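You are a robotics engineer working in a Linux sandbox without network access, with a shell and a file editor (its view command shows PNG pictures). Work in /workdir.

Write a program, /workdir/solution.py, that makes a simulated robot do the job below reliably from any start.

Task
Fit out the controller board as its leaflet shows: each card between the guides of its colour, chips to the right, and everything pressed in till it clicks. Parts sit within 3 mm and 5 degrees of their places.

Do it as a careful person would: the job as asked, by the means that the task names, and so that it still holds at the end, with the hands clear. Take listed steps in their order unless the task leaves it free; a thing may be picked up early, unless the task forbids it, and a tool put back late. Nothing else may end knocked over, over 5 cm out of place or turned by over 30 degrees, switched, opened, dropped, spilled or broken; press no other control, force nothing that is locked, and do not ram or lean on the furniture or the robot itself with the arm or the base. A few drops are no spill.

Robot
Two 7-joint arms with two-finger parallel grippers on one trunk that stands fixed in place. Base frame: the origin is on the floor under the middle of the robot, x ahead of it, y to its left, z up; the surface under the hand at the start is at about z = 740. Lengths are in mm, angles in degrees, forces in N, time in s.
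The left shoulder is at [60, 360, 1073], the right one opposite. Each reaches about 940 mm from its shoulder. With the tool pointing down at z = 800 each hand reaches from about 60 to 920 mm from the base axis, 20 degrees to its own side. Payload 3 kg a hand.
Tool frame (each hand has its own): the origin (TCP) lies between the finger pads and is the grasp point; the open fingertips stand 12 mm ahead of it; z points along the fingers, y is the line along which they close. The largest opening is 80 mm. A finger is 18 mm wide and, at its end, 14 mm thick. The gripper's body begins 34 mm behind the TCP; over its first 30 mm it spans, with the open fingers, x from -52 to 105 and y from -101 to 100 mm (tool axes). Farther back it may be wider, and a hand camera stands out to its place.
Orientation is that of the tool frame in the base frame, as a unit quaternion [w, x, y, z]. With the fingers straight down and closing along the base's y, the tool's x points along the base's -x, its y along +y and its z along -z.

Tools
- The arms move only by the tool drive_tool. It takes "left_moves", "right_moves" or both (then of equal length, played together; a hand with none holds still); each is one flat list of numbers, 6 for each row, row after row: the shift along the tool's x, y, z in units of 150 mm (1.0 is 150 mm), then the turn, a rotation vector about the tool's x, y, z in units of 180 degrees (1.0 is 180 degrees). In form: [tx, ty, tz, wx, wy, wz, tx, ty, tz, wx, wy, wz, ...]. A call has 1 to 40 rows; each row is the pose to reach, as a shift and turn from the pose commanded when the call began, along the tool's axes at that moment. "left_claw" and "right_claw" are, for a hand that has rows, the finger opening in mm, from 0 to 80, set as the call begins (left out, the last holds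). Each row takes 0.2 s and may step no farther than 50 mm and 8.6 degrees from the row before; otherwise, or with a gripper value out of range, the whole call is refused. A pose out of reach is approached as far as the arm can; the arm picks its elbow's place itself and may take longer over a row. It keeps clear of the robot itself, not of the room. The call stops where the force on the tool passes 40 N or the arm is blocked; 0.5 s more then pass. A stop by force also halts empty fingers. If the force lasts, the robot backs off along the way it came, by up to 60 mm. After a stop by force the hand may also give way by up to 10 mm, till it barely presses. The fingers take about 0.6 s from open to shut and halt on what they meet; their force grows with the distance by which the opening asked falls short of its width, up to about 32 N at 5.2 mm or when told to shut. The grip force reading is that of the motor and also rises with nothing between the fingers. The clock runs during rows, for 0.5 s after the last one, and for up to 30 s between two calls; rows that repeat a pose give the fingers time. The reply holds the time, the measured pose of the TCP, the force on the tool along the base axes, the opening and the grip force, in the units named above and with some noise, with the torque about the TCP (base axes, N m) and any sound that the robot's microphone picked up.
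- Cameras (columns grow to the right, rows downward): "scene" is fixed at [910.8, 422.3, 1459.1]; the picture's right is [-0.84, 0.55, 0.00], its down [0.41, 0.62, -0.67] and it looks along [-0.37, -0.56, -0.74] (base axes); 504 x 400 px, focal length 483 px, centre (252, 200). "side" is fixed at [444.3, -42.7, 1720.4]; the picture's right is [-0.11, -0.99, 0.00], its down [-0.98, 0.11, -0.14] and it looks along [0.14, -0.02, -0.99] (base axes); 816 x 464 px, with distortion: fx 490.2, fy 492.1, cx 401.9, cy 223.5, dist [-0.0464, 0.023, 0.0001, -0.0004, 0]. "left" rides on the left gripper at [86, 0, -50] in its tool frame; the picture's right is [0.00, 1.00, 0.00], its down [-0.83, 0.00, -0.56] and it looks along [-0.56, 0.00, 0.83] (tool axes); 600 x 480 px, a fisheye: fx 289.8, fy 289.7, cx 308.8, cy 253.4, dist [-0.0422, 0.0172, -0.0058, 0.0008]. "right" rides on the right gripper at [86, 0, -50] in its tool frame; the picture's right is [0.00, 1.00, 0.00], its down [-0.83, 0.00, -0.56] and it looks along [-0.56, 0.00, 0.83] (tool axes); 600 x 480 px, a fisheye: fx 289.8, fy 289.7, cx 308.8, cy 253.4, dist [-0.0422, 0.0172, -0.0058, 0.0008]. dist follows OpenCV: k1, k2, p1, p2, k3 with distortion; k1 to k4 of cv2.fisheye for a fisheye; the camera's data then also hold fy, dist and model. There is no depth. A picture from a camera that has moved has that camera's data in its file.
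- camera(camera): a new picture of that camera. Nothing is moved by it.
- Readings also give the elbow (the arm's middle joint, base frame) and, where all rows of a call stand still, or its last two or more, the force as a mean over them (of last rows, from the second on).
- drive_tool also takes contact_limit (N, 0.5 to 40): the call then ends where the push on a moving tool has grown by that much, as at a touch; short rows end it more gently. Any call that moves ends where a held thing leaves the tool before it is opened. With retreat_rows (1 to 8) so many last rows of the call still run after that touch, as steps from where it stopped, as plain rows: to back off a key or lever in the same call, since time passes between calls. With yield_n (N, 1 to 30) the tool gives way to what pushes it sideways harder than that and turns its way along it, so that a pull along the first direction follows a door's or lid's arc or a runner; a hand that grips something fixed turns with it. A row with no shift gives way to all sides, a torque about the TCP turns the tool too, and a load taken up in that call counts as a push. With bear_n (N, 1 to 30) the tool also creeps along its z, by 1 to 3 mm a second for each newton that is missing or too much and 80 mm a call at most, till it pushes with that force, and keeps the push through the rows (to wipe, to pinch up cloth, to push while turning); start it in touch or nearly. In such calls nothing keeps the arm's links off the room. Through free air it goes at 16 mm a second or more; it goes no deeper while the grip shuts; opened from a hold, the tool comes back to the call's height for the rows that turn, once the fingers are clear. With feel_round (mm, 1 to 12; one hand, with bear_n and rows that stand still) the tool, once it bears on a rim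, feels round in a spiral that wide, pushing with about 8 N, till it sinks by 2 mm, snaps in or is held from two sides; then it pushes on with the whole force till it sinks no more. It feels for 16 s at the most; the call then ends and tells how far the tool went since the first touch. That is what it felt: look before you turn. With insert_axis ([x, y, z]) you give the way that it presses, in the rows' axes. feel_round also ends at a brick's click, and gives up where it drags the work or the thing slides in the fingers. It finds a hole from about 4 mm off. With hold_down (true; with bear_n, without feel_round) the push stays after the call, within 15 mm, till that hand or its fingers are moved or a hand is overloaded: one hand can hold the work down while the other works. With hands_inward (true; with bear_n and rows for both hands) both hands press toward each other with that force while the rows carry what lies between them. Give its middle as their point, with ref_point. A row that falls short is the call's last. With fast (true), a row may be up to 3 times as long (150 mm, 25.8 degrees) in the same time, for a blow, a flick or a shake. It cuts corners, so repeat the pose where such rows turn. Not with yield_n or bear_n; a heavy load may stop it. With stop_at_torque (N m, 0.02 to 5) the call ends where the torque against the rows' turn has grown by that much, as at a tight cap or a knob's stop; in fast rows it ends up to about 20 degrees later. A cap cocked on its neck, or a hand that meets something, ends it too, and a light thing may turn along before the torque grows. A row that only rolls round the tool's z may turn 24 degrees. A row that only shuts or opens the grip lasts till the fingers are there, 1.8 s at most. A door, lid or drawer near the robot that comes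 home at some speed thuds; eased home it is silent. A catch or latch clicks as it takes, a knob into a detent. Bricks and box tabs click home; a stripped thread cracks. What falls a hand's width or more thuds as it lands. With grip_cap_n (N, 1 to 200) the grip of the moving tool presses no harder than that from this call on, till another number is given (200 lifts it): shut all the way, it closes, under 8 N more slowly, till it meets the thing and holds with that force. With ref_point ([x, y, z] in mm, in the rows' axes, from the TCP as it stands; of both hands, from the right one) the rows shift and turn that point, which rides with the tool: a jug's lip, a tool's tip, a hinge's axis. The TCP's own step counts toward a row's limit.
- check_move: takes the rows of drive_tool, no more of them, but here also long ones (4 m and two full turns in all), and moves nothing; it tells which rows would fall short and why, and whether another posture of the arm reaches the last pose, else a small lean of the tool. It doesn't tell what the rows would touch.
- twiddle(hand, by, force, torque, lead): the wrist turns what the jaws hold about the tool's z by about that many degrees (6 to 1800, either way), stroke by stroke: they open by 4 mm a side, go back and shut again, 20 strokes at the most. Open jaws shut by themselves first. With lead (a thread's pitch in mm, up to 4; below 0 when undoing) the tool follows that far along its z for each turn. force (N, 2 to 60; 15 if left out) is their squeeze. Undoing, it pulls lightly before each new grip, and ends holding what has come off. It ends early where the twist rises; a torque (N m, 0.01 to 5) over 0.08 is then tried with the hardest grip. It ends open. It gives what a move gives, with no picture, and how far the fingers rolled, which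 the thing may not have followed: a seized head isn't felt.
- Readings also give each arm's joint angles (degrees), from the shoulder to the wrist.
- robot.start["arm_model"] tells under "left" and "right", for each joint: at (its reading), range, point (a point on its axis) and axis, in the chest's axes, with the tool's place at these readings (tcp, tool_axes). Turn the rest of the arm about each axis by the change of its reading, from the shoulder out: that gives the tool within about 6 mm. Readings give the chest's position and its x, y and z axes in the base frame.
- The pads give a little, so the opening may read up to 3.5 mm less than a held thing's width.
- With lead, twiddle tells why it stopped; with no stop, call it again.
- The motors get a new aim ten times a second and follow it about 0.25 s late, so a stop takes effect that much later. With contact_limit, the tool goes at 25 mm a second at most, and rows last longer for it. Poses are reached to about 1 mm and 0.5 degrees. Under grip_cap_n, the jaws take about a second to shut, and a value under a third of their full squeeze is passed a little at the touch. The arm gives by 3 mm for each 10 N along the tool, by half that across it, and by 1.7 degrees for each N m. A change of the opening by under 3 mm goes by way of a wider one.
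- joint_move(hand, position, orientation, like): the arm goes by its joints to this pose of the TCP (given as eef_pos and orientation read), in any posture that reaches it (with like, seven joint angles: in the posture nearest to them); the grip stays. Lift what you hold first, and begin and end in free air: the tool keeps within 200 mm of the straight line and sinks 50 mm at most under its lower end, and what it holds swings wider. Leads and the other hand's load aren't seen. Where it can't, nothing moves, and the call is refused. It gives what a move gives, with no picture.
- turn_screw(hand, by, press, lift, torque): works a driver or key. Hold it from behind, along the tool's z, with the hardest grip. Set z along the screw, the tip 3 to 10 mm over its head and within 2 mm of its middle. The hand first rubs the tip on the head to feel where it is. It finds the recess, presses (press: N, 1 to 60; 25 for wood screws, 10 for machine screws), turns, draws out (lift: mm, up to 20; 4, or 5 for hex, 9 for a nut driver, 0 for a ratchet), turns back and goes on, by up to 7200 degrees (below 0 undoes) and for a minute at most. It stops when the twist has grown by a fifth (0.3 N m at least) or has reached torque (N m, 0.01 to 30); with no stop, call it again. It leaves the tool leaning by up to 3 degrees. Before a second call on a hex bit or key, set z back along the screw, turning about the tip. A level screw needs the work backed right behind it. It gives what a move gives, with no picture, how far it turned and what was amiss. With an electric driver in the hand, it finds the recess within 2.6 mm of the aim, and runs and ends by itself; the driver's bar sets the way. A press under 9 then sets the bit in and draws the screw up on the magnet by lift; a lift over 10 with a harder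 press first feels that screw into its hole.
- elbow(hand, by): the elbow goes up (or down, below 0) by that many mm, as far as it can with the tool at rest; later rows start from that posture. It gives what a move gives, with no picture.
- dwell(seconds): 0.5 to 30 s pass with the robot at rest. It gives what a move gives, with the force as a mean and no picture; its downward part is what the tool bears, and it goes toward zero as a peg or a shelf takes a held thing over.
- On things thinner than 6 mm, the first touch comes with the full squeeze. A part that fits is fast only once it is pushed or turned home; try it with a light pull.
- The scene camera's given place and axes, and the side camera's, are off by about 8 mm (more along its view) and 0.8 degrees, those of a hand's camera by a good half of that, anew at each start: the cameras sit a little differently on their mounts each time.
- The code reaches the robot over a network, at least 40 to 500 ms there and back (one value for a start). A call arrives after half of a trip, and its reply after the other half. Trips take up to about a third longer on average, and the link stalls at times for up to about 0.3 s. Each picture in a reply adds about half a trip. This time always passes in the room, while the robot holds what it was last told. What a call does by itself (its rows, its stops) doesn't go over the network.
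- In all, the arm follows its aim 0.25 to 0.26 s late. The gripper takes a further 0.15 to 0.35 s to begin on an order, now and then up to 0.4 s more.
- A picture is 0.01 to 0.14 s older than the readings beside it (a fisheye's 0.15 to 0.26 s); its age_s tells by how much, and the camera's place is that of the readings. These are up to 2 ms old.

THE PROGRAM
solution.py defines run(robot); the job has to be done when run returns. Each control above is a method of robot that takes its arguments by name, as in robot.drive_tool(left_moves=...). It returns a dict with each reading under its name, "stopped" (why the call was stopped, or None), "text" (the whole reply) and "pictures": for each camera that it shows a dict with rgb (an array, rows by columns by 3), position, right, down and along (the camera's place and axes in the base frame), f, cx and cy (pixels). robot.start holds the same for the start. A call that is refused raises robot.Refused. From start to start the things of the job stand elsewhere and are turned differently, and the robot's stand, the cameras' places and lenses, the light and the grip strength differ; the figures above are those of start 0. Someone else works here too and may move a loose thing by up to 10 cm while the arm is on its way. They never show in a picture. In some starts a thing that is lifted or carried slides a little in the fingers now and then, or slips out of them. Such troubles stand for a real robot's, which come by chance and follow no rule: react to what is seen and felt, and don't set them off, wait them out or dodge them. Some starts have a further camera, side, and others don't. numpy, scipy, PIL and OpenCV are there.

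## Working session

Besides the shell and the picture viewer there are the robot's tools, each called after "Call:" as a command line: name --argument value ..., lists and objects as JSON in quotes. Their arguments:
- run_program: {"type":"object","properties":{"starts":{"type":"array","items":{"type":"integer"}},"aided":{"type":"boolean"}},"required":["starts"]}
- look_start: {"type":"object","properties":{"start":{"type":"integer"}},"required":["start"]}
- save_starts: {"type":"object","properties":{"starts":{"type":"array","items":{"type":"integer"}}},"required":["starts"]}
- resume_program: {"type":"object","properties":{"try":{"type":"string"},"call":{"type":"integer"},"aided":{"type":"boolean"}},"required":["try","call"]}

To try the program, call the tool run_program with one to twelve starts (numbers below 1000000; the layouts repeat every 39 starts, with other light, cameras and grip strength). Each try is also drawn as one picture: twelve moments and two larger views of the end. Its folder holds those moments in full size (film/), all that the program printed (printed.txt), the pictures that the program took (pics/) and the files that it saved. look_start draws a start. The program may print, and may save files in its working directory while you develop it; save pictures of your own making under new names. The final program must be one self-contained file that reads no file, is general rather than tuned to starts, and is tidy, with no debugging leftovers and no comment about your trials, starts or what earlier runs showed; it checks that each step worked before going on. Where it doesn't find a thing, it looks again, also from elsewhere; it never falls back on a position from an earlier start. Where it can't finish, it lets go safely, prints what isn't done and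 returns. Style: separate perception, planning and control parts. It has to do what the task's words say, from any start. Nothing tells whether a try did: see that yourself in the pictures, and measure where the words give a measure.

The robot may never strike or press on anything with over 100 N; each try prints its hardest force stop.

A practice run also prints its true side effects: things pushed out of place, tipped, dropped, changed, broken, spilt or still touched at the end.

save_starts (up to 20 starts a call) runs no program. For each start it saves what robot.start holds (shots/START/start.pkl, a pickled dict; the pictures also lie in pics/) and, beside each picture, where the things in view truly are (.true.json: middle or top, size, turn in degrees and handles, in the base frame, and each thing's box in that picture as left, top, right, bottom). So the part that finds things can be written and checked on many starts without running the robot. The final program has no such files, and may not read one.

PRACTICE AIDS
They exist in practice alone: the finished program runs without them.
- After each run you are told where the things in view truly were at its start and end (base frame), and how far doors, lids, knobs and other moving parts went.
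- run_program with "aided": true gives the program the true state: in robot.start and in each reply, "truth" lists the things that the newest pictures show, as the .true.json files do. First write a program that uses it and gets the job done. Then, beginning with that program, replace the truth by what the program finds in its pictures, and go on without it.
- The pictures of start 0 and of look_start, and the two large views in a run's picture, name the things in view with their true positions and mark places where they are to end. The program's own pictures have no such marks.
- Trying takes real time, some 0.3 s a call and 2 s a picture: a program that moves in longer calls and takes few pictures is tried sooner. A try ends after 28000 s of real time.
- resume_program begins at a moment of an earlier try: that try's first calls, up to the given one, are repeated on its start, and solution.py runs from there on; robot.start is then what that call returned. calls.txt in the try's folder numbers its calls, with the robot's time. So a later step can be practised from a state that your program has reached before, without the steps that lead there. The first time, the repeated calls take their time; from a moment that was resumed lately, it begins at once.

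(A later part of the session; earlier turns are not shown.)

Call:
run_program --starts '[702,703,704,705,706,707,708,709,710,711,712,713]'

```text
start 702: the program ran to its end; ended at 764 s after 482 calls; force stops 0; side effects: none; picture: runs/047_start702/film.png
truly, at the start (base frame, mm): white circuit card middle [558.0, 73.0, 787.0], turned -89.0 degrees; red circuit card middle [560.0, -1.0, 787.0], turned -89.0 degrees; yellow circuit card middle [556.0, 143.0, 787.0], turned -89.0 degrees; green circuit card middle [559.0, 35.0, 787.0], turned -89.0 degrees; blue circuit card middle [557.0, 107.0, 787.0], turned -89.0 degrees; relay middle [457.0, -83.0, 762.0], turned -4.0 degrees; blade fuse middle [749.0, -277.0, 744.0], turned 133.0 degrees; relay middle [438.0, 124.0, 762.0], turned 49.0 degrees; blade fuse middle [573.0, -301.0, 744.0], turned 40.0 degrees; green loop plug middle [649.0, -228.0, 759.0], turned -56.0 degrees; orange loop plug middle [659.0, -291.0, 759.0], turned -84.0 degrees; capacitor middle [403.0, -237.0, 763.0], turned 34.0 degrees; memory cell middle [483.0, -150.0, 757.0], turned 23.0 degrees; card stand middle [558.0, 75.0, 753.0], turned -89.0 degrees; parts block middle [575.0, -118.0, 747.0], turned -90.0 degrees
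truly, at the end (base frame, mm): white circuit card middle [738.0, 135.0, 797.0], turned -90.0 degrees; red circuit card middle [738.0, 97.0, 797.0], turned -90.0 degrees; yellow circuit card middle [738.0, 61.0, 797.0], turned -90.0 degrees; green circuit card middle [738.0, 25.0, 797.0], turned -90.0 degrees; blue circuit card middle [738.0, -11.0, 797.0], turned -90.0 degrees; relay middle [763.0, -58.0, 777.0], turned -90.0 degrees; blade fuse middle [714.0, -105.0, 770.0], turned 90.0 degrees; relay middle [763.0, -104.0, 777.0], turned -90.0 degrees; blade fuse middle [714.0, -58.0, 770.0], turned 90.0 degrees; green loop plug middle [665.0, -50.0, 774.0], turned -90.0 degrees; orange loop plug middle [665.0, -108.0, 774.0], turned 90.0 degrees; capacitor middle [760.0, -153.0, 776.0], turned 153.0 degrees; memory cell middle [695.0, -153.0, 770.0], turned -68.0 degrees; force sensor middle [585.0, 525.0, 752.0], turned -90.0 degrees; stop button middle [665.0, 520.0, 752.0], turned -90.0 degrees; parts block middle [575.0, -120.0, 747.0], turned -90.0 degrees
All parts have clicked home.

start 703: the program ran to its end; ended at 717 s after 485 calls; force stops 0; side effects: none; picture: runs/047_start703/film.png
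truly, at the start (base frame, mm): white circuit card middle [574.0, 144.0, 787.0], turned -108.0 degrees; red circuit card middle [551.0, 74.0, 787.0], turned -108.0 degrees; yellow circuit card middle [596.0, 211.0, 787.0], turned -108.0 degrees; green circuit card middle [562.0, 108.0, 787.0], turned -108.0 degrees; blue circuit card middle [585.0, 177.0, 787.0], turned -108.0 degrees; relay middle [740.0, -292.0, 762.0], turned -79.0 degrees; blade fuse middle [627.0, -421.0, 744.0], turned -140.0 degrees; relay middle [558.0, 12.0, 762.0], turned 93.0 degrees; blade fuse middle [654.0, -319.0, 744.0], turned 83.0 degrees; green loop plug middle [453.0, -18.0, 759.0], turned 31.0 degrees; orange loop plug middle [599.0, -236.0, 759.0], turned 25.0 degrees; capacitor middle [503.0, -199.0, 763.0], turned -60.0 degrees; memory cell middle [717.0, -242.0, 757.0], turned -164.0 degrees; parts block middle [575.0, -118.0, 747.0], turned -90.0 degrees; card stand middle [574.0, 146.0, 753.0], turned -108.0 degrees
truly, at the end (base frame, mm): white circuit card middle [738.0, 135.0, 797.0], turned -90.0 degrees; red circuit card middle [738.0, 97.0, 797.0], turned -90.0 degrees; yellow circuit card middle [738.0, 61.0, 797.0], turned -90.0 degrees; green circuit card middle [738.0, 25.0, 797.0], turned -90.0 degrees; blue circuit card middle [738.0, -11.0, 797.0], turned -90.0 degrees; relay middle [763.0, -105.0, 777.0], turned -90.0 degrees; blade fuse middle [714.0, -58.0, 771.0], turned -90.0 degrees; relay middle [763.0, -58.0, 777.0], turned 90.0 degrees; blade fuse middle [714.0, -105.0, 771.0], turned 90.0 degrees; green loop plug middle [665.0, -50.0, 775.0], turned -90.0 degrees; orange loop plug middle [665.0, -108.0, 775.0], turned -90.0 degrees; capacitor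 middle [760.0, -153.0, 776.0], turned 157.0 degrees; memory cell middle [695.0, -153.0, 770.0], turned 146.0 degrees; force sensor middle [585.0, 525.0, 752.0], turned -90.0 degrees; stop button middle [665.0, 520.0, 752.0], turned -90.0 degrees; parts block middle [575.0, -119.0, 747.0], turned -90.0 degrees
Trying again, as the right arm did not get there (stopped (right hand): the held thing left the tool; the commanded pose is now the measured one).
All parts have clicked home.

start 704: the program ran to its end; ended at 741 s after 461 calls; force stops 0; side effects: none; picture: runs/047_start704/film.png
truly, at the start (base frame, mm): white circuit card middle [555.0, 98.0, 787.0], turned -90.0 degrees; red circuit card middle [555.0, 25.0, 787.0], turned -90.0 degrees; yellow circuit card middle [555.0, 169.0, 787.0], turned -90.0 degrees; green circuit card middle [555.0, 61.0, 787.0], turned -90.0 degrees; blue circuit card middle [555.0, 133.0, 787.0], turned -90.0 degrees; relay middle [452.0, -50.0, 762.0], turned 14.0 degrees; blade fuse middle [524.0, -153.0, 744.0], turned 82.0 degrees; relay middle [521.0, -87.0, 762.0], turned 44.0 degrees; blade fuse middle [619.0, -101.0, 744.0], turned -88.0 degrees; green loop plug middle [585.0, -366.0, 759.0], turned -104.0 degrees; orange loop plug middle [630.0, -238.0, 759.0], turned 50.0 degrees; capacitor middle [760.0, -249.0, 763.0], turned -154.0 degrees; memory cell middle [676.0, -252.0, 757.0], turned -7.0 degrees; card stand middle [555.0, 100.0, 753.0], turned -90.0 degrees; parts block middle [575.0, -118.0, 747.0], turned -90.0 degrees
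truly, at the end (base frame, mm): white circuit card middle [738.0, 135.0, 797.0], turned -90.0 degrees; red circuit card middle [738.0, 97.0, 797.0], turned -90.0 degrees; yellow circuit card middle [738.0, 61.0, 797.0], turned -90.0 degrees; green circuit card middle [738.0, 25.0, 797.0], turned -90.0 degrees; blue circuit card middle [738.0, -11.0, 797.0], turned -90.0 degrees; relay middle [763.0, -58.0, 777.0], turned -90.0 degrees; blade fuse middle [714.0, -58.0, 771.0], turned 90.0 degrees; relay middle [763.0, -105.0, 777.0], turned 90.0 degrees; blade fuse middle [714.0, -105.0, 770.0], turned 90.0 degrees; green loop plug middle [665.0, -50.0, 774.0], turned 90.0 degrees; orange loop plug middle [665.0, -107.0, 774.0], turned 90.0 degrees; capacitor middle [760.0, -153.0, 776.0], turned -180.0 degrees; memory cell middle [695.0, -153.0, 770.0], turned 54.0 degrees; force sensor middle [585.0, 525.0, 752.0], turned -90.0 degrees; stop button middle [665.0, 520.0, 752.0], turned -90.0 degrees; parts block middle [575.0, -118.0, 747.0], turned -90.0 degrees
All parts have clicked home.

start 705: the program ran to its end; ended at 780 s after 495 calls; force stops 0; side effects: none; picture: runs/047_start705/film.png
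truly, at the start (base frame, mm): white circuit card middle [560.0, 77.0, 787.0], turned -96.0 degrees; red circuit card middle [552.0, 4.0, 787.0], turned -96.0 degrees; yellow circuit card middle [567.0, 147.0, 787.0], turned -96.0 degrees; green circuit card middle [556.0, 40.0, 787.0], turned -96.0 degrees; blue circuit card middle [564.0, 111.0, 787.0], turned -96.0 degrees; relay middle [773.0, -211.0, 750.0], turned -22.0 degrees; blade fuse middle [856.0, -265.0, 744.0], turned -83.0 degrees; relay middle [507.0, -291.0, 762.0], turned 150.0 degrees; blade fuse middle [702.0, -265.0, 744.0], turned -179.0 degrees; green loop plug middle [387.0, -134.0, 759.0], turned 67.0 degrees; orange loop plug middle [811.0, -332.0, 759.0], turned 80.0 degrees; capacitor middle [459.0, -82.0, 763.0], turned 109.0 degrees; memory cell middle [763.0, -286.0, 757.0], turned -98.0 degrees; card stand middle [560.0, 79.0, 753.0], turned -96.0 degrees; parts block middle [575.0, -118.0, 747.0], turned -90.0 degrees; controller leaflet middle [939.0, -10.0, 873.0], turned -90.0 degrees
truly, at the end (base frame, mm): white circuit card middle [738.0, 135.0, 797.0], turned -90.0 degrees; red circuit card middle [738.0, 97.0, 797.0], turned -90.0 degrees; yellow circuit card middle [738.0, 61.0, 797.0], turned -90.0 degrees; green circuit card middle [738.0, 25.0, 797.0], turned -90.0 degrees; blue circuit card middle [738.0, -11.0, 797.0], turned -90.0 degrees; relay middle [763.0, -105.0, 777.0], turned -90.0 degrees; blade fuse middle [714.0, -105.0, 770.0], turned 90.0 degrees; relay middle [763.0, -58.0, 777.0], turned 90.0 degrees; blade fuse middle [714.0, -58.0, 771.0], turned -90.0 degrees; green loop plug middle [665.0, -50.0, 775.0], turned -90.0 degrees; orange loop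 plug middle [665.0, -108.0, 774.0], turned -90.0 degrees; capacitor middle [760.0, -153.0, 777.0], turned -105.0 degrees; memory cell middle [695.0, -153.0, 770.0], turned 24.0 degrees; force sensor middle [585.0, 525.0, 752.0], turned -90.0 degrees; stop button middle [665.0, 520.0, 752.0], turned -90.0 degrees; parts block middle [576.0, -118.0, 747.0], turned -89.0 degrees
Trying again, as the fingers met something beside the relay.
All parts have clicked home.

start 706: the program ran to its end; ended at 881 s after 494 calls; force stops 0; side effects: none; picture: runs/047_start706/film.png
truly, at the start (base frame, mm): white circuit card middle [575.0, 113.0, 787.0], turned -90.0 degrees; red circuit card middle [575.0, 40.0, 787.0], turned -90.0 degrees; yellow circuit card middle [575.0, 184.0, 787.0], turned -90.0 degrees; green circuit card middle [575.0, 76.0, 787.0], turned -90.0 degrees; blue circuit card middle [575.0, 148.0, 787.0], turned -90.0 degrees; relay middle [626.0, -362.0, 762.0], turned -157.0 degrees; blade fuse middle [462.0, 159.0, 744.0], turned 89.0 degrees; relay middle [749.0, -339.0, 762.0], turned -87.0 degrees; blade fuse middle [468.0, 25.0, 744.0], turned 77.0 degrees; green loop plug middle [929.0, -228.0, 759.0], turned 12.0 degrees; orange loop plug middle [508.0, -269.0, 759.0], turned -150.0 degrees; capacitor middle [489.0, -32.0, 763.0], turned 75.0 degrees; memory cell middle [429.0, -92.0, 757.0], turned 79.0 degrees; card stand middle [575.0, 115.0, 753.0], turned -90.0 degrees; parts block middle [575.0, -118.0, 747.0], turned -90.0 degrees; force sensor middle [585.0, 525.0, 752.0], turned -90.0 degrees
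truly, at the end (base frame, mm): white circuit card middle [738.0, 135.0, 797.0], turned -90.0 degrees; red circuit card middle [738.0, 97.0, 797.0], turned -90.0 degrees; yellow circuit card middle [738.0, 61.0, 797.0], turned -90.0 degrees; green circuit card middle [738.0, 25.0, 797.0], turned -90.0 degrees; blue circuit card middle [738.0, -11.0, 797.0], turned -90.0 degrees; relay middle [763.0, -105.0, 777.0], turned -90.0 degrees; blade fuse middle [714.0, -58.0, 770.0], turned 90.0 degrees; relay middle [763.0, -58.0, 777.0], turned -90.0 degrees; blade fuse middle [714.0, -105.0, 770.0], turned 90.0 degrees; green loop plug middle [665.0, -50.0, 775.0], turned -90.0 degrees; orange loop plug middle [665.0, -107.0, 774.0], turned -90.0 degrees; capacitor middle [760.0, -153.0, 776.0], turned -8.0 degrees; memory cell middle [695.0, -153.0, 770.0], turned -106.0 degrees; force sensor middle [585.0, 525.0, 752.0], turned -90.0 degrees; stop button middle [665.0, 520.0, 752.0], turned -90.0 degrees; parts block middle [576.0, -117.0, 747.0], turned -90.0 degrees
Trying again, as the right arm did not get there (stopped (right hand): the held thing left the tool; the commanded pose is now the measured one).
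All parts have clicked home.

start 707: the program ran to its end; ended at 861 s after 482 calls; force stops 0; side effects: none; picture: runs/047_start707/film.png
truly, at the start (base frame, mm): white circuit card middle [575.0, 63.0, 787.0], turned -90.0 degrees; red circuit card middle [575.0, -11.0, 787.0], turned -90.0 degrees; yellow circuit card middle [575.0, 133.0, 787.0], turned -90.0 degrees; green circuit card middle [575.0, 25.0, 787.0], turned -90.0 degrees; blue circuit card middle [575.0, 97.0, 787.0], turned -90.0 degrees; relay middle [637.0, 275.0, 762.0], turned -71.0 degrees; blade fuse middle [667.0, -249.0, 747.0], turned 91.0 degrees; relay middle [466.0, -281.0, 762.0], turned -49.0 degrees; blade fuse middle [500.0, -183.0, 744.0], turned -85.0 degrees; green loop plug middle [635.0, -433.0, 759.0], turned 134.0 degrees; orange loop plug middle [455.0, -88.0, 759.0], turned 54.0 degrees; capacitor middle [787.0, -311.0, 763.0], turned 142.0 degrees; memory cell middle [589.0, -404.0, 757.0], turned 79.0 degrees; parts block middle [575.0, -169.0, 747.0], turned -90.0 degrees; card stand middle [575.0, 65.0, 753.0], turned -90.0 degrees
truly, at the end (base frame, mm): white circuit card middle [738.0, 84.0, 797.0], turned -90.0 degrees; red circuit card middle [738.0, 47.0, 797.0], turned -90.0 degrees; yellow circuit card middle [738.0, 11.0, 797.0], turned -90.0 degrees; green circuit card middle [738.0, -25.0, 797.0], turned -90.0 degrees; blue circuit card middle [738.0, -61.0, 797.0], turned -90.0 degrees; relay middle [763.0, -155.0, 777.0], turned -90.0 degrees; blade fuse middle [714.0, -155.0, 771.0], turned -90.0 degrees; relay middle [763.0, -108.0, 777.0], turned -90.0 degrees; blade fuse middle [714.0, -108.0, 770.0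], turned -90.0 degrees; green loop plug middle [665.0, -100.0, 774.0], turned 90.0 degrees; orange loop plug middle [665.0, -158.0, 775.0], turned -90.0 degrees; capacitor middle [760.0, -203.0, 776.0], turned 136.0 degrees; memory cell middle [695.0, -203.0, 770.0], turned -27.0 degrees; force sensor middle [585.0, 475.0, 752.0], turned -90.0 degrees; stop button middle [665.0, 470.0, 752.0], turned -90.0 degrees; parts block middle [575.0, -168.0, 747.0], turned -90.0 degrees
All parts have clicked home.

start 708: the program ran to its end; ended at 652 s after 418 calls; force stops 0; side effects: none; picture: runs/047_start708/film.png
truly, at the start (base frame, mm): white circuit card middle [565.0, 161.0, 787.0], turned -103.0 degrees; red circuit card middle [548.0, 89.0, 787.0], turned -103.0 degrees; yellow circuit card middle [580.0, 229.0, 787.0], turned -103.0 degrees; green circuit card middle [556.0, 124.0, 787.0], turned -103.0 degrees; blue circuit card middle [572.0, 194.0, 787.0], turned -103.0 degrees; relay middle [473.0, 75.0, 762.0], turned 175.0 degrees; blade fuse middle [444.0, -201.0, 744.0], turned 167.0 degrees; relay middle [689.0, -304.0, 762.0], turned -49.0 degrees; blade fuse middle [558.0, -354.0, 744.0], turned -56.0 degrees; green loop plug middle [485.0, -147.0, 759.0], turned -78.0 degrees; orange loop plug middle [602.0, 8.0, 759.0], turned 139.0 degrees; capacitor middle [594.0, -291.0, 763.0], turned -141.0 degrees; memory cell middle [678.0, -235.0, 757.0], turned -43.0 degrees; card stand middle [565.0, 163.0, 753.0], turned -103.0 degrees; parts block middle [575.0, -119.0, 747.0], turned -90.0 degrees; controller leaflet middle [925.0, -24.0, 873.0], turned -88.0 degrees
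truly, at the end (base frame, mm): white circuit card middle [738.0, 134.0, 797.0], turned -90.0 degrees; red circuit card middle [738.0, 97.0, 797.0], turned -90.0 degrees; yellow circuit card middle [738.0, 61.0, 797.0], turned -90.0 degrees; green circuit card middle [738.0, 25.0, 797.0], turned -90.0 degrees; blue circuit card middle [738.0, -11.0, 797.0], turned -90.0 degrees; relay middle [763.0, -105.0, 777.0], turned 90.0 degrees; blade fuse middle [714.0, -105.0, 770.0], turned -90.0 degrees; relay middle [763.0, -57.0, 777.0], turned -90.0 degrees; blade fuse middle [714.0, -58.0, 770.0], turned -90.0 degrees; green loop plug middle [665.0, -50.0, 774.0], turned 90.0 degrees; orange loop plug middle [665.0, -108.0, 775.0], turned 90.0 degrees; capacitor middle [760.0, -153.0, 776.0], turned 114.0 degrees; memory cell middle [695.0, -153.0, 770.0], turned -133.0 degrees; force sensor middle [585.0, 525.0, 752.0], turned -90.0 degrees; stop button middle [665.0, 520.0, 752.0], turned -90.0 degrees; parts block middle [576.0, -117.0, 747.0], turned -89.0 degrees
All parts have clicked home.

start 709: the program ran to its end; ended at 716 s after 436 calls; force stops 0; side effects: none; picture: runs/047_start709/film.png
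truly, at the start (base frame, mm): white circuit card middle [562.0, 169.0, 787.0], turned -106.0 degrees; red circuit card middle [542.0, 99.0, 787.0], turned -106.0 degrees; yellow circuit card middle [582.0, 237.0, 787.0], turned -106.0 degrees; green circuit card middle [552.0, 133.0, 787.0], turned -106.0 degrees; blue circuit card middle [572.0, 202.0, 787.0], turned -106.0 degrees; relay middle [468.0, -127.0, 762.0], turned 73.0 degrees; blade fuse middle [462.0, 21.0, 744.0], turned 112.0 degrees; relay middle [809.0, -303.0, 762.0], turned 140.0 degrees; blade fuse middle [744.0, -210.0, 746.0], turned 90.0 degrees; green loop plug middle [723.0, -264.0, 759.0], turned 90.0 degrees; orange loop plug middle [649.0, -333.0, 759.0], turned 75.0 degrees; capacitor middle [586.0, -247.0, 763.0], turned -33.0 degrees; memory cell middle [688.0, -246.0, 757.0], turned 165.0 degrees; card stand middle [563.0, 171.0, 753.0], turned -106.0 degrees; parts block middle [575.0, -118.0, 747.0], turned -90.0 degrees
truly, at the end (base frame, mm): white circuit card middle [738.0, 135.0, 797.0], turned -90.0 degrees; red circuit card middle [738.0, 97.0, 797.0], turned -90.0 degrees; yellow circuit card middle [738.0, 61.0, 797.0], turned -90.0 degrees; green circuit card middle [738.0, 25.0, 797.0], turned -90.0 degrees; blue circuit card middle [738.0, -11.0, 797.0], turned -90.0 degrees; relay middle [762.0, -105.0, 778.0], turned 90.0 degrees; blade fuse middle [714.0, -58.0, 770.0], turned -90.0 degrees; relay middle [763.0, -58.0, 777.0], turned -90.0 degrees; blade fuse middle [714.0, -105.0, 771.0], turned 90.0 degrees; green loop plug middle [665.0, -50.0, 774.0], turned 90.0 degrees; orange loop plug middle [665.0, -108.0, 774.0], turned -90.0 degrees; capacitor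 middle [760.0, -153.0, 776.0], turned 85.0 degrees; memory cell middle [695.0, -153.0, 770.0], turned 102.0 degrees; force sensor middle [585.0, 525.0, 752.0], turned -90.0 degrees; stop button middle [665.0, 520.0, 752.0], turned -90.0 degrees; card stand middle [563.0, 171.0, 753.0], turned -106.0 degrees
All parts have clicked home.

start 710: the program ran to its end; ended at 745 s after 479 calls; force stops 0; side effects: none; picture: runs/047_start710/film.png
truly, at the start (base frame, mm): white circuit card middle [576.0, 80.0, 787.0], turned -83.0 degrees; red circuit card middle [585.0, 6.0, 787.0], turned -83.0 degrees; yellow circuit card middle [568.0, 149.0, 787.0], turned -83.0 degrees; green circuit card middle [581.0, 42.0, 787.0], turned -83.0 degrees; blue circuit card middle [572.0, 114.0, 787.0], turned -83.0 degrees; relay middle [843.0, -318.0, 762.0], turned 172.0 degrees; blade fuse middle [840.0, -233.0, 758.0], turned 127.0 degrees; relay middle [659.0, -296.0, 762.0], turned -177.0 degrees; blade fuse middle [561.0, -98.0, 744.0], turned 144.0 degrees; green loop plug middle [460.0, -154.0, 759.0], turned 84.0 degrees; orange loop plug middle [500.0, -96.0, 759.0], turned -115.0 degrees; capacitor middle [780.0, -302.0, 763.0], turned 141.0 degrees; memory cell middle [595.0, -298.0, 757.0], turned -64.0 degrees; card stand middle [576.0, 81.0, 753.0], turned -83.0 degrees; parts block middle [625.0, -168.0, 747.0], turned -90.0 degrees
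truly, at the end (base frame, mm): white circuit card middle [788.0, 85.0, 797.0], turned -90.0 degrees; red circuit card middle [788.0, 47.0, 797.0], turned -90.0 degrees; yellow circuit card middle [788.0, 11.0, 797.0], turned -90.0 degrees; green circuit card middle [788.0, -25.0, 797.0], turned -90.0 degrees; blue circuit card middle [788.0, -61.0, 797.0], turned -90.0 degrees; relay middle [813.0, -108.0, 777.0], turned -90.0 degrees; blade fuse middle [764.0, -108.0, 770.0], turned -90.0 degrees; relay middle [813.0, -154.0, 777.0], turned 90.0 degrees; blade fuse middle [764.0, -155.0, 770.0], turned -90.0 degrees; green loop plug middle [715.0, -100.0, 774.0], turned -90.0 degrees; orange loop plug middle [715.0, -157.0, 774.0], turned 90.0 degrees; capacitor middle [810.0, -203.0, 776.0], turned 87.0 degrees; memory cell middle [745.0, -203.0, 770.0], turned -146.0 degrees; force sensor middle [635.0, 475.0, 752.0], turned -90.0 degrees; stop button middle [715.0, 470.0, 752.0], turned -90.0 degrees; parts block middle [625.0, -169.0, 747.0], turned -90.0 degrees
Trying again, as the fingers did not close on the capacitor as expected.
Trying again, as something is no longer where it was.
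All parts have clicked home.

start 711: the program ran to its end; ended at 803 s after 497 calls; force stops 0; side effects: none; picture: runs/047_start711/film.png
truly, at the start (base frame, mm): white circuit card middle [554.0, 118.0, 787.0], turned -90.0 degrees; red circuit card middle [555.0, 44.0, 787.0], turned -90.0 degrees; yellow circuit card middle [554.0, 188.0, 787.0], turned -90.0 degrees; green circuit card middle [555.0, 80.0, 787.0], turned -90.0 degrees; blue circuit card middle [554.0, 152.0, 787.0], turned -90.0 degrees; relay middle [447.0, 232.0, 762.0], turned 114.0 degrees; blade fuse middle [566.0, -352.0, 744.0], turned -86.0 degrees; relay middle [491.0, -120.0, 762.0], turned 22.0 degrees; blade fuse middle [528.0, -15.0, 744.0], turned 144.0 degrees; green loop plug middle [462.0, -34.0, 759.0], turned 21.0 degrees; orange loop plug middle [504.0, -208.0, 759.0], turned 79.0 degrees; capacitor middle [811.0, -273.0, 763.0], turned 150.0 degrees; memory cell middle [662.0, -251.0, 757.0], turned 4.0 degrees; card stand middle [554.0, 120.0, 753.0], turned -90.0 degrees; parts block middle [575.0, -118.0, 747.0], turned -90.0 degrees; controller leaflet middle [920.0, 71.0, 873.0], turned -90.0 degrees
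truly, at the end (base frame, mm): white circuit card middle [738.0, 135.0, 797.0], turned -90.0 degrees; red circuit card middle [738.0, 97.0, 797.0], turned -90.0 degrees; yellow circuit card middle [738.0, 61.0, 797.0], turned -90.0 degrees; green circuit card middle [738.0, 25.0, 797.0], turned -90.0 degrees; blue circuit card middle [738.0, -11.0, 797.0], turned -90.0 degrees; relay middle [763.0, -105.0, 777.0], turned -90.0 degrees; blade fuse middle [714.0, -58.0, 770.0], turned -90.0 degrees; relay middle [763.0, -58.0, 777.0], turned -90.0 degrees; blade fuse middle [714.0, -105.0, 771.0], turned 90.0 degrees; green loop plug middle [665.0, -50.0, 774.0], turned -90.0 degrees; orange loop plug middle [665.0, -108.0, 774.0], turned -91.0 degrees; capacitor middle [760.0, -153.0, 776.0], turned -178.0 degrees; memory cell middle [695.0, -153.0, 770.0], turned -67.0 degrees; force sensor middle [585.0, 525.0, 752.0], turned -90.0 degrees; stop button middle [665.0, 520.0, 752.0], turned -90.0 degrees; parts block middle [575.0, -120.0, 747.0], turned -90.0 degrees
Trying again, as the green card has left the fingers.
All parts have clicked home.

start 712: the program ran to its end; ended at 764 s after 487 calls; force stops 0; side effects: none; picture: runs/047_start712/film.png
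truly, at the start (base frame, mm): white circuit card middle [567.0, 76.0, 787.0], turned -84.0 degrees; red circuit card middle [574.0, 3.0, 787.0], turned -84.0 degrees; yellow circuit card middle [560.0, 146.0, 787.0], turned -84.0 degrees; green circuit card middle [571.0, 38.0, 787.0], turned -84.0 degrees; blue circuit card middle [563.0, 110.0, 787.0], turned -84.0 degrees; relay middle [483.0, -61.0, 762.0], turned 7.0 degrees; blade fuse middle [623.0, -382.0, 744.0], turned -55.0 degrees; relay middle [709.0, 228.0, 762.0], turned -26.0 degrees; blade fuse middle [727.0, -325.0, 744.0], turned 43.0 degrees; green loop plug middle [562.0, -423.0, 759.0], turned 130.0 degrees; orange loop plug middle [433.0, 1.0, 759.0], turned 84.0 degrees; capacitor middle [439.0, -200.0, 763.0], turned -114.0 degrees; memory cell middle [783.0, -298.0, 757.0], turned 14.0 degrees; card stand middle [567.0, 78.0, 753.0], turned -84.0 degrees; parts block middle [575.0, -169.0, 747.0], turned -90.0 degrees
truly, at the end (base frame, mm): white circuit card middle [738.0, 84.0, 797.0], turned -90.0 degrees; red circuit card middle [738.0, 47.0, 797.0], turned -90.0 degrees; yellow circuit card middle [738.0, 11.0, 797.0], turned -90.0 degrees; green circuit card middle [738.0, -25.0, 797.0], turned -90.0 degrees; blue circuit card middle [738.0, -61.0, 797.0], turned -90.0 degrees; relay middle [763.0, -108.0, 778.0], turned -90.0 degrees; blade fuse middle [714.0, -108.0, 770.0], turned -90.0 degrees; relay middle [763.0, -155.0, 777.0], turned -90.0 degrees; blade fuse middle [714.0, -155.0, 770.0], turned -90.0 degrees; green loop plug middle [665.0, -100.0, 774.0], turned 90.0 degrees; orange loop plug middle [665.0, -158.0, 774.0], turned -89.0 degrees; capacitor middle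 [760.0, -203.0, 776.0], turned 24.0 degrees; memory cell middle [695.0, -203.0, 770.0], turned -8.0 degrees; force sensor middle [585.0, 475.0, 752.0], turned -90.0 degrees; stop button middle [665.0, 470.0, 752.0], turned -90.0 degrees; parts block middle [575.0, -166.0, 747.0], turned -90.0 degrees
All parts have clicked home.

start 713: the program ran to its end; ended at 1000 s after 536 calls; force stops 0; side effects: none; picture: runs/047_start713/film.png
truly, at the start (base frame, mm): white circuit card middle [556.0, 146.0, 787.0], turned -89.0 degrees; red circuit card middle [557.0, 73.0, 787.0], turned -89.0 degrees; yellow circuit card middle [554.0, 217.0, 787.0], turned -89.0 degrees; green circuit card middle [556.0, 109.0, 787.0], turned -89.0 degrees; blue circuit card middle [555.0, 181.0, 787.0], turned -89.0 degrees; relay middle [517.0, -71.0, 762.0], turned -149.0 degrees; blade fuse middle [589.0, -247.0, 744.0], turned 101.0 degrees; relay middle [718.0, 270.0, 762.0], turned 177.0 degrees; blade fuse middle [625.0, 3.0, 747.0], turned 0.0 degrees; green loop plug middle [480.0, -138.0, 759.0], turned 174.0 degrees; orange loop plug middle [544.0, 15.0, 759.0], turned 85.0 degrees; capacitor middle [648.0, -270.0, 763.0], turned 40.0 degrees; memory cell middle [490.0, -247.0, 757.0], turned -7.0 degrees; card stand middle [556.0, 148.0, 753.0], turned -89.0 degrees; parts block middle [575.0, -118.0, 747.0], turned -90.0 degrees
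truly, at the end (base frame, mm): white circuit card middle [738.0, 135.0, 797.0], turned -90.0 degrees; red circuit card middle [738.0, 97.0, 797.0], turned -90.0 degrees; yellow circuit card middle [738.0, 61.0, 797.0], turned -90.0 degrees; green circuit card middle [738.0, 25.0, 797.0], turned -90.0 degrees; blue circuit card middle [738.0, -11.0, 797.0], turned -90.0 degrees; relay middle [763.0, -58.0, 778.0], turned 90.0 degrees; blade fuse middle [714.0, -58.0, 770.0], turned 90.0 degrees; relay middle [763.0, -104.0, 778.0], turned 90.0 degrees; blade fuse middle [714.0, -105.0, 770.0], turned 90.0 degrees; green loop plug middle [665.0, -50.0, 774.0], turned 90.0 degrees; orange loop plug middle [665.0, -108.0, 774.0], turned 89.0 degrees; capacitor middle [760.0, -153.0, 777.0], turned -34.0 degrees; memory cell middle [695.0, -153.0, 770.0], turned -47.0 degrees; force sensor middle [585.0, 525.0, 752.0], turned -90.0 degrees; stop button middle [665.0, 520.0, 752.0], turned -90.0 degrees; parts block middle [574.0, -119.0, 747.0], turned -90.0 degrees
Trying again, as the fingers did not close on the fuse as expected.
Trying again, as the fingers did not close on the fuse as expected.
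All parts have clicked home.
```

View /workdir/runs/047_start713/film.png

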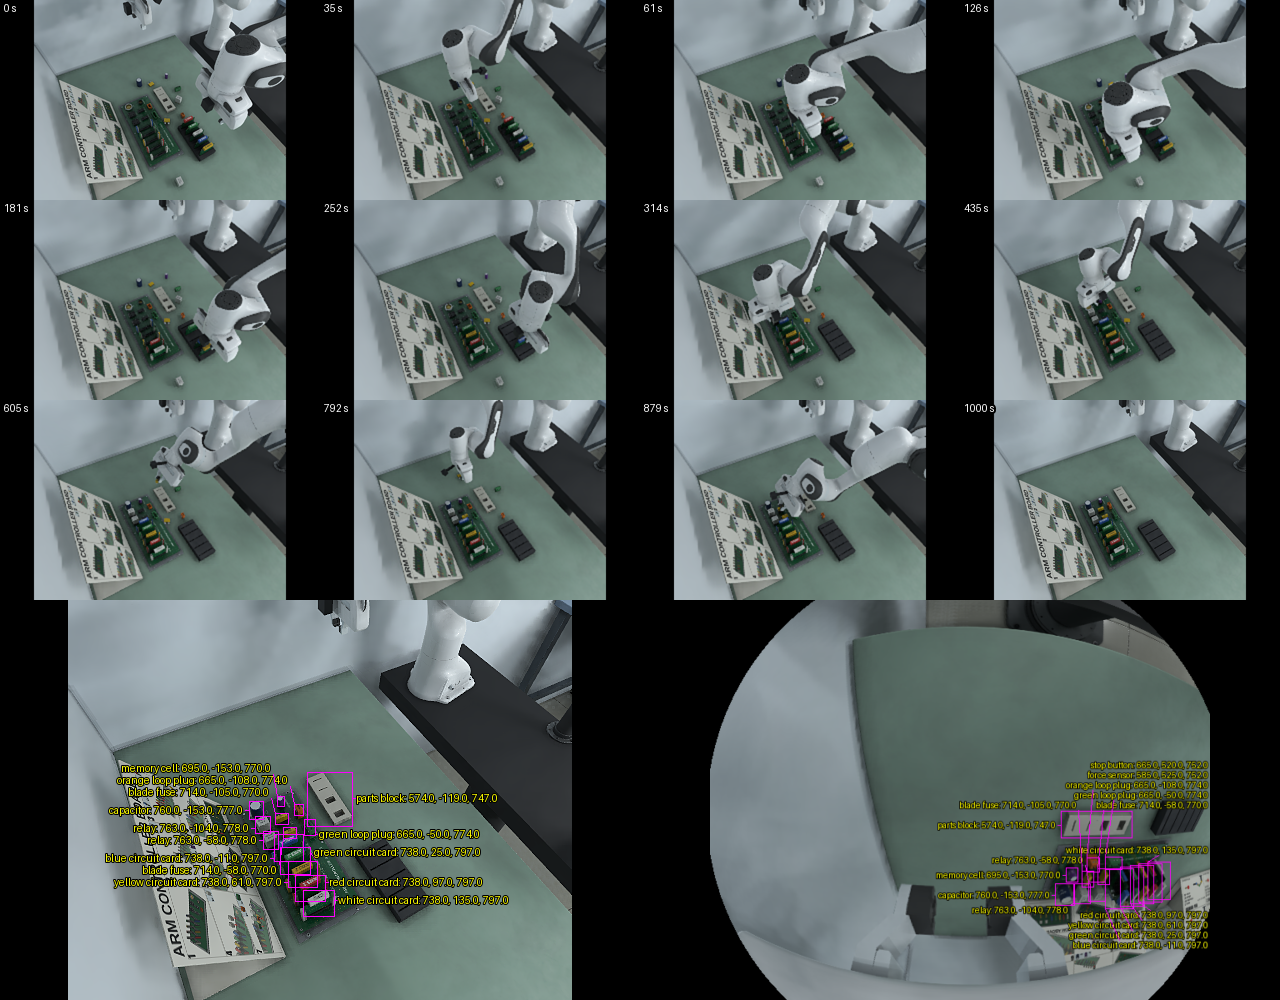

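```bash
cd /workdir && cmp solution.py tmp/solution_047.py && echo same && ls runs | tail -13
```

```text
same
046_start701
047_start702
047_start703
047_start704
047_start705
047_start706
047_start707
047_start708
047_start709
047_start710
047_start711
047_start712
047_start713
```

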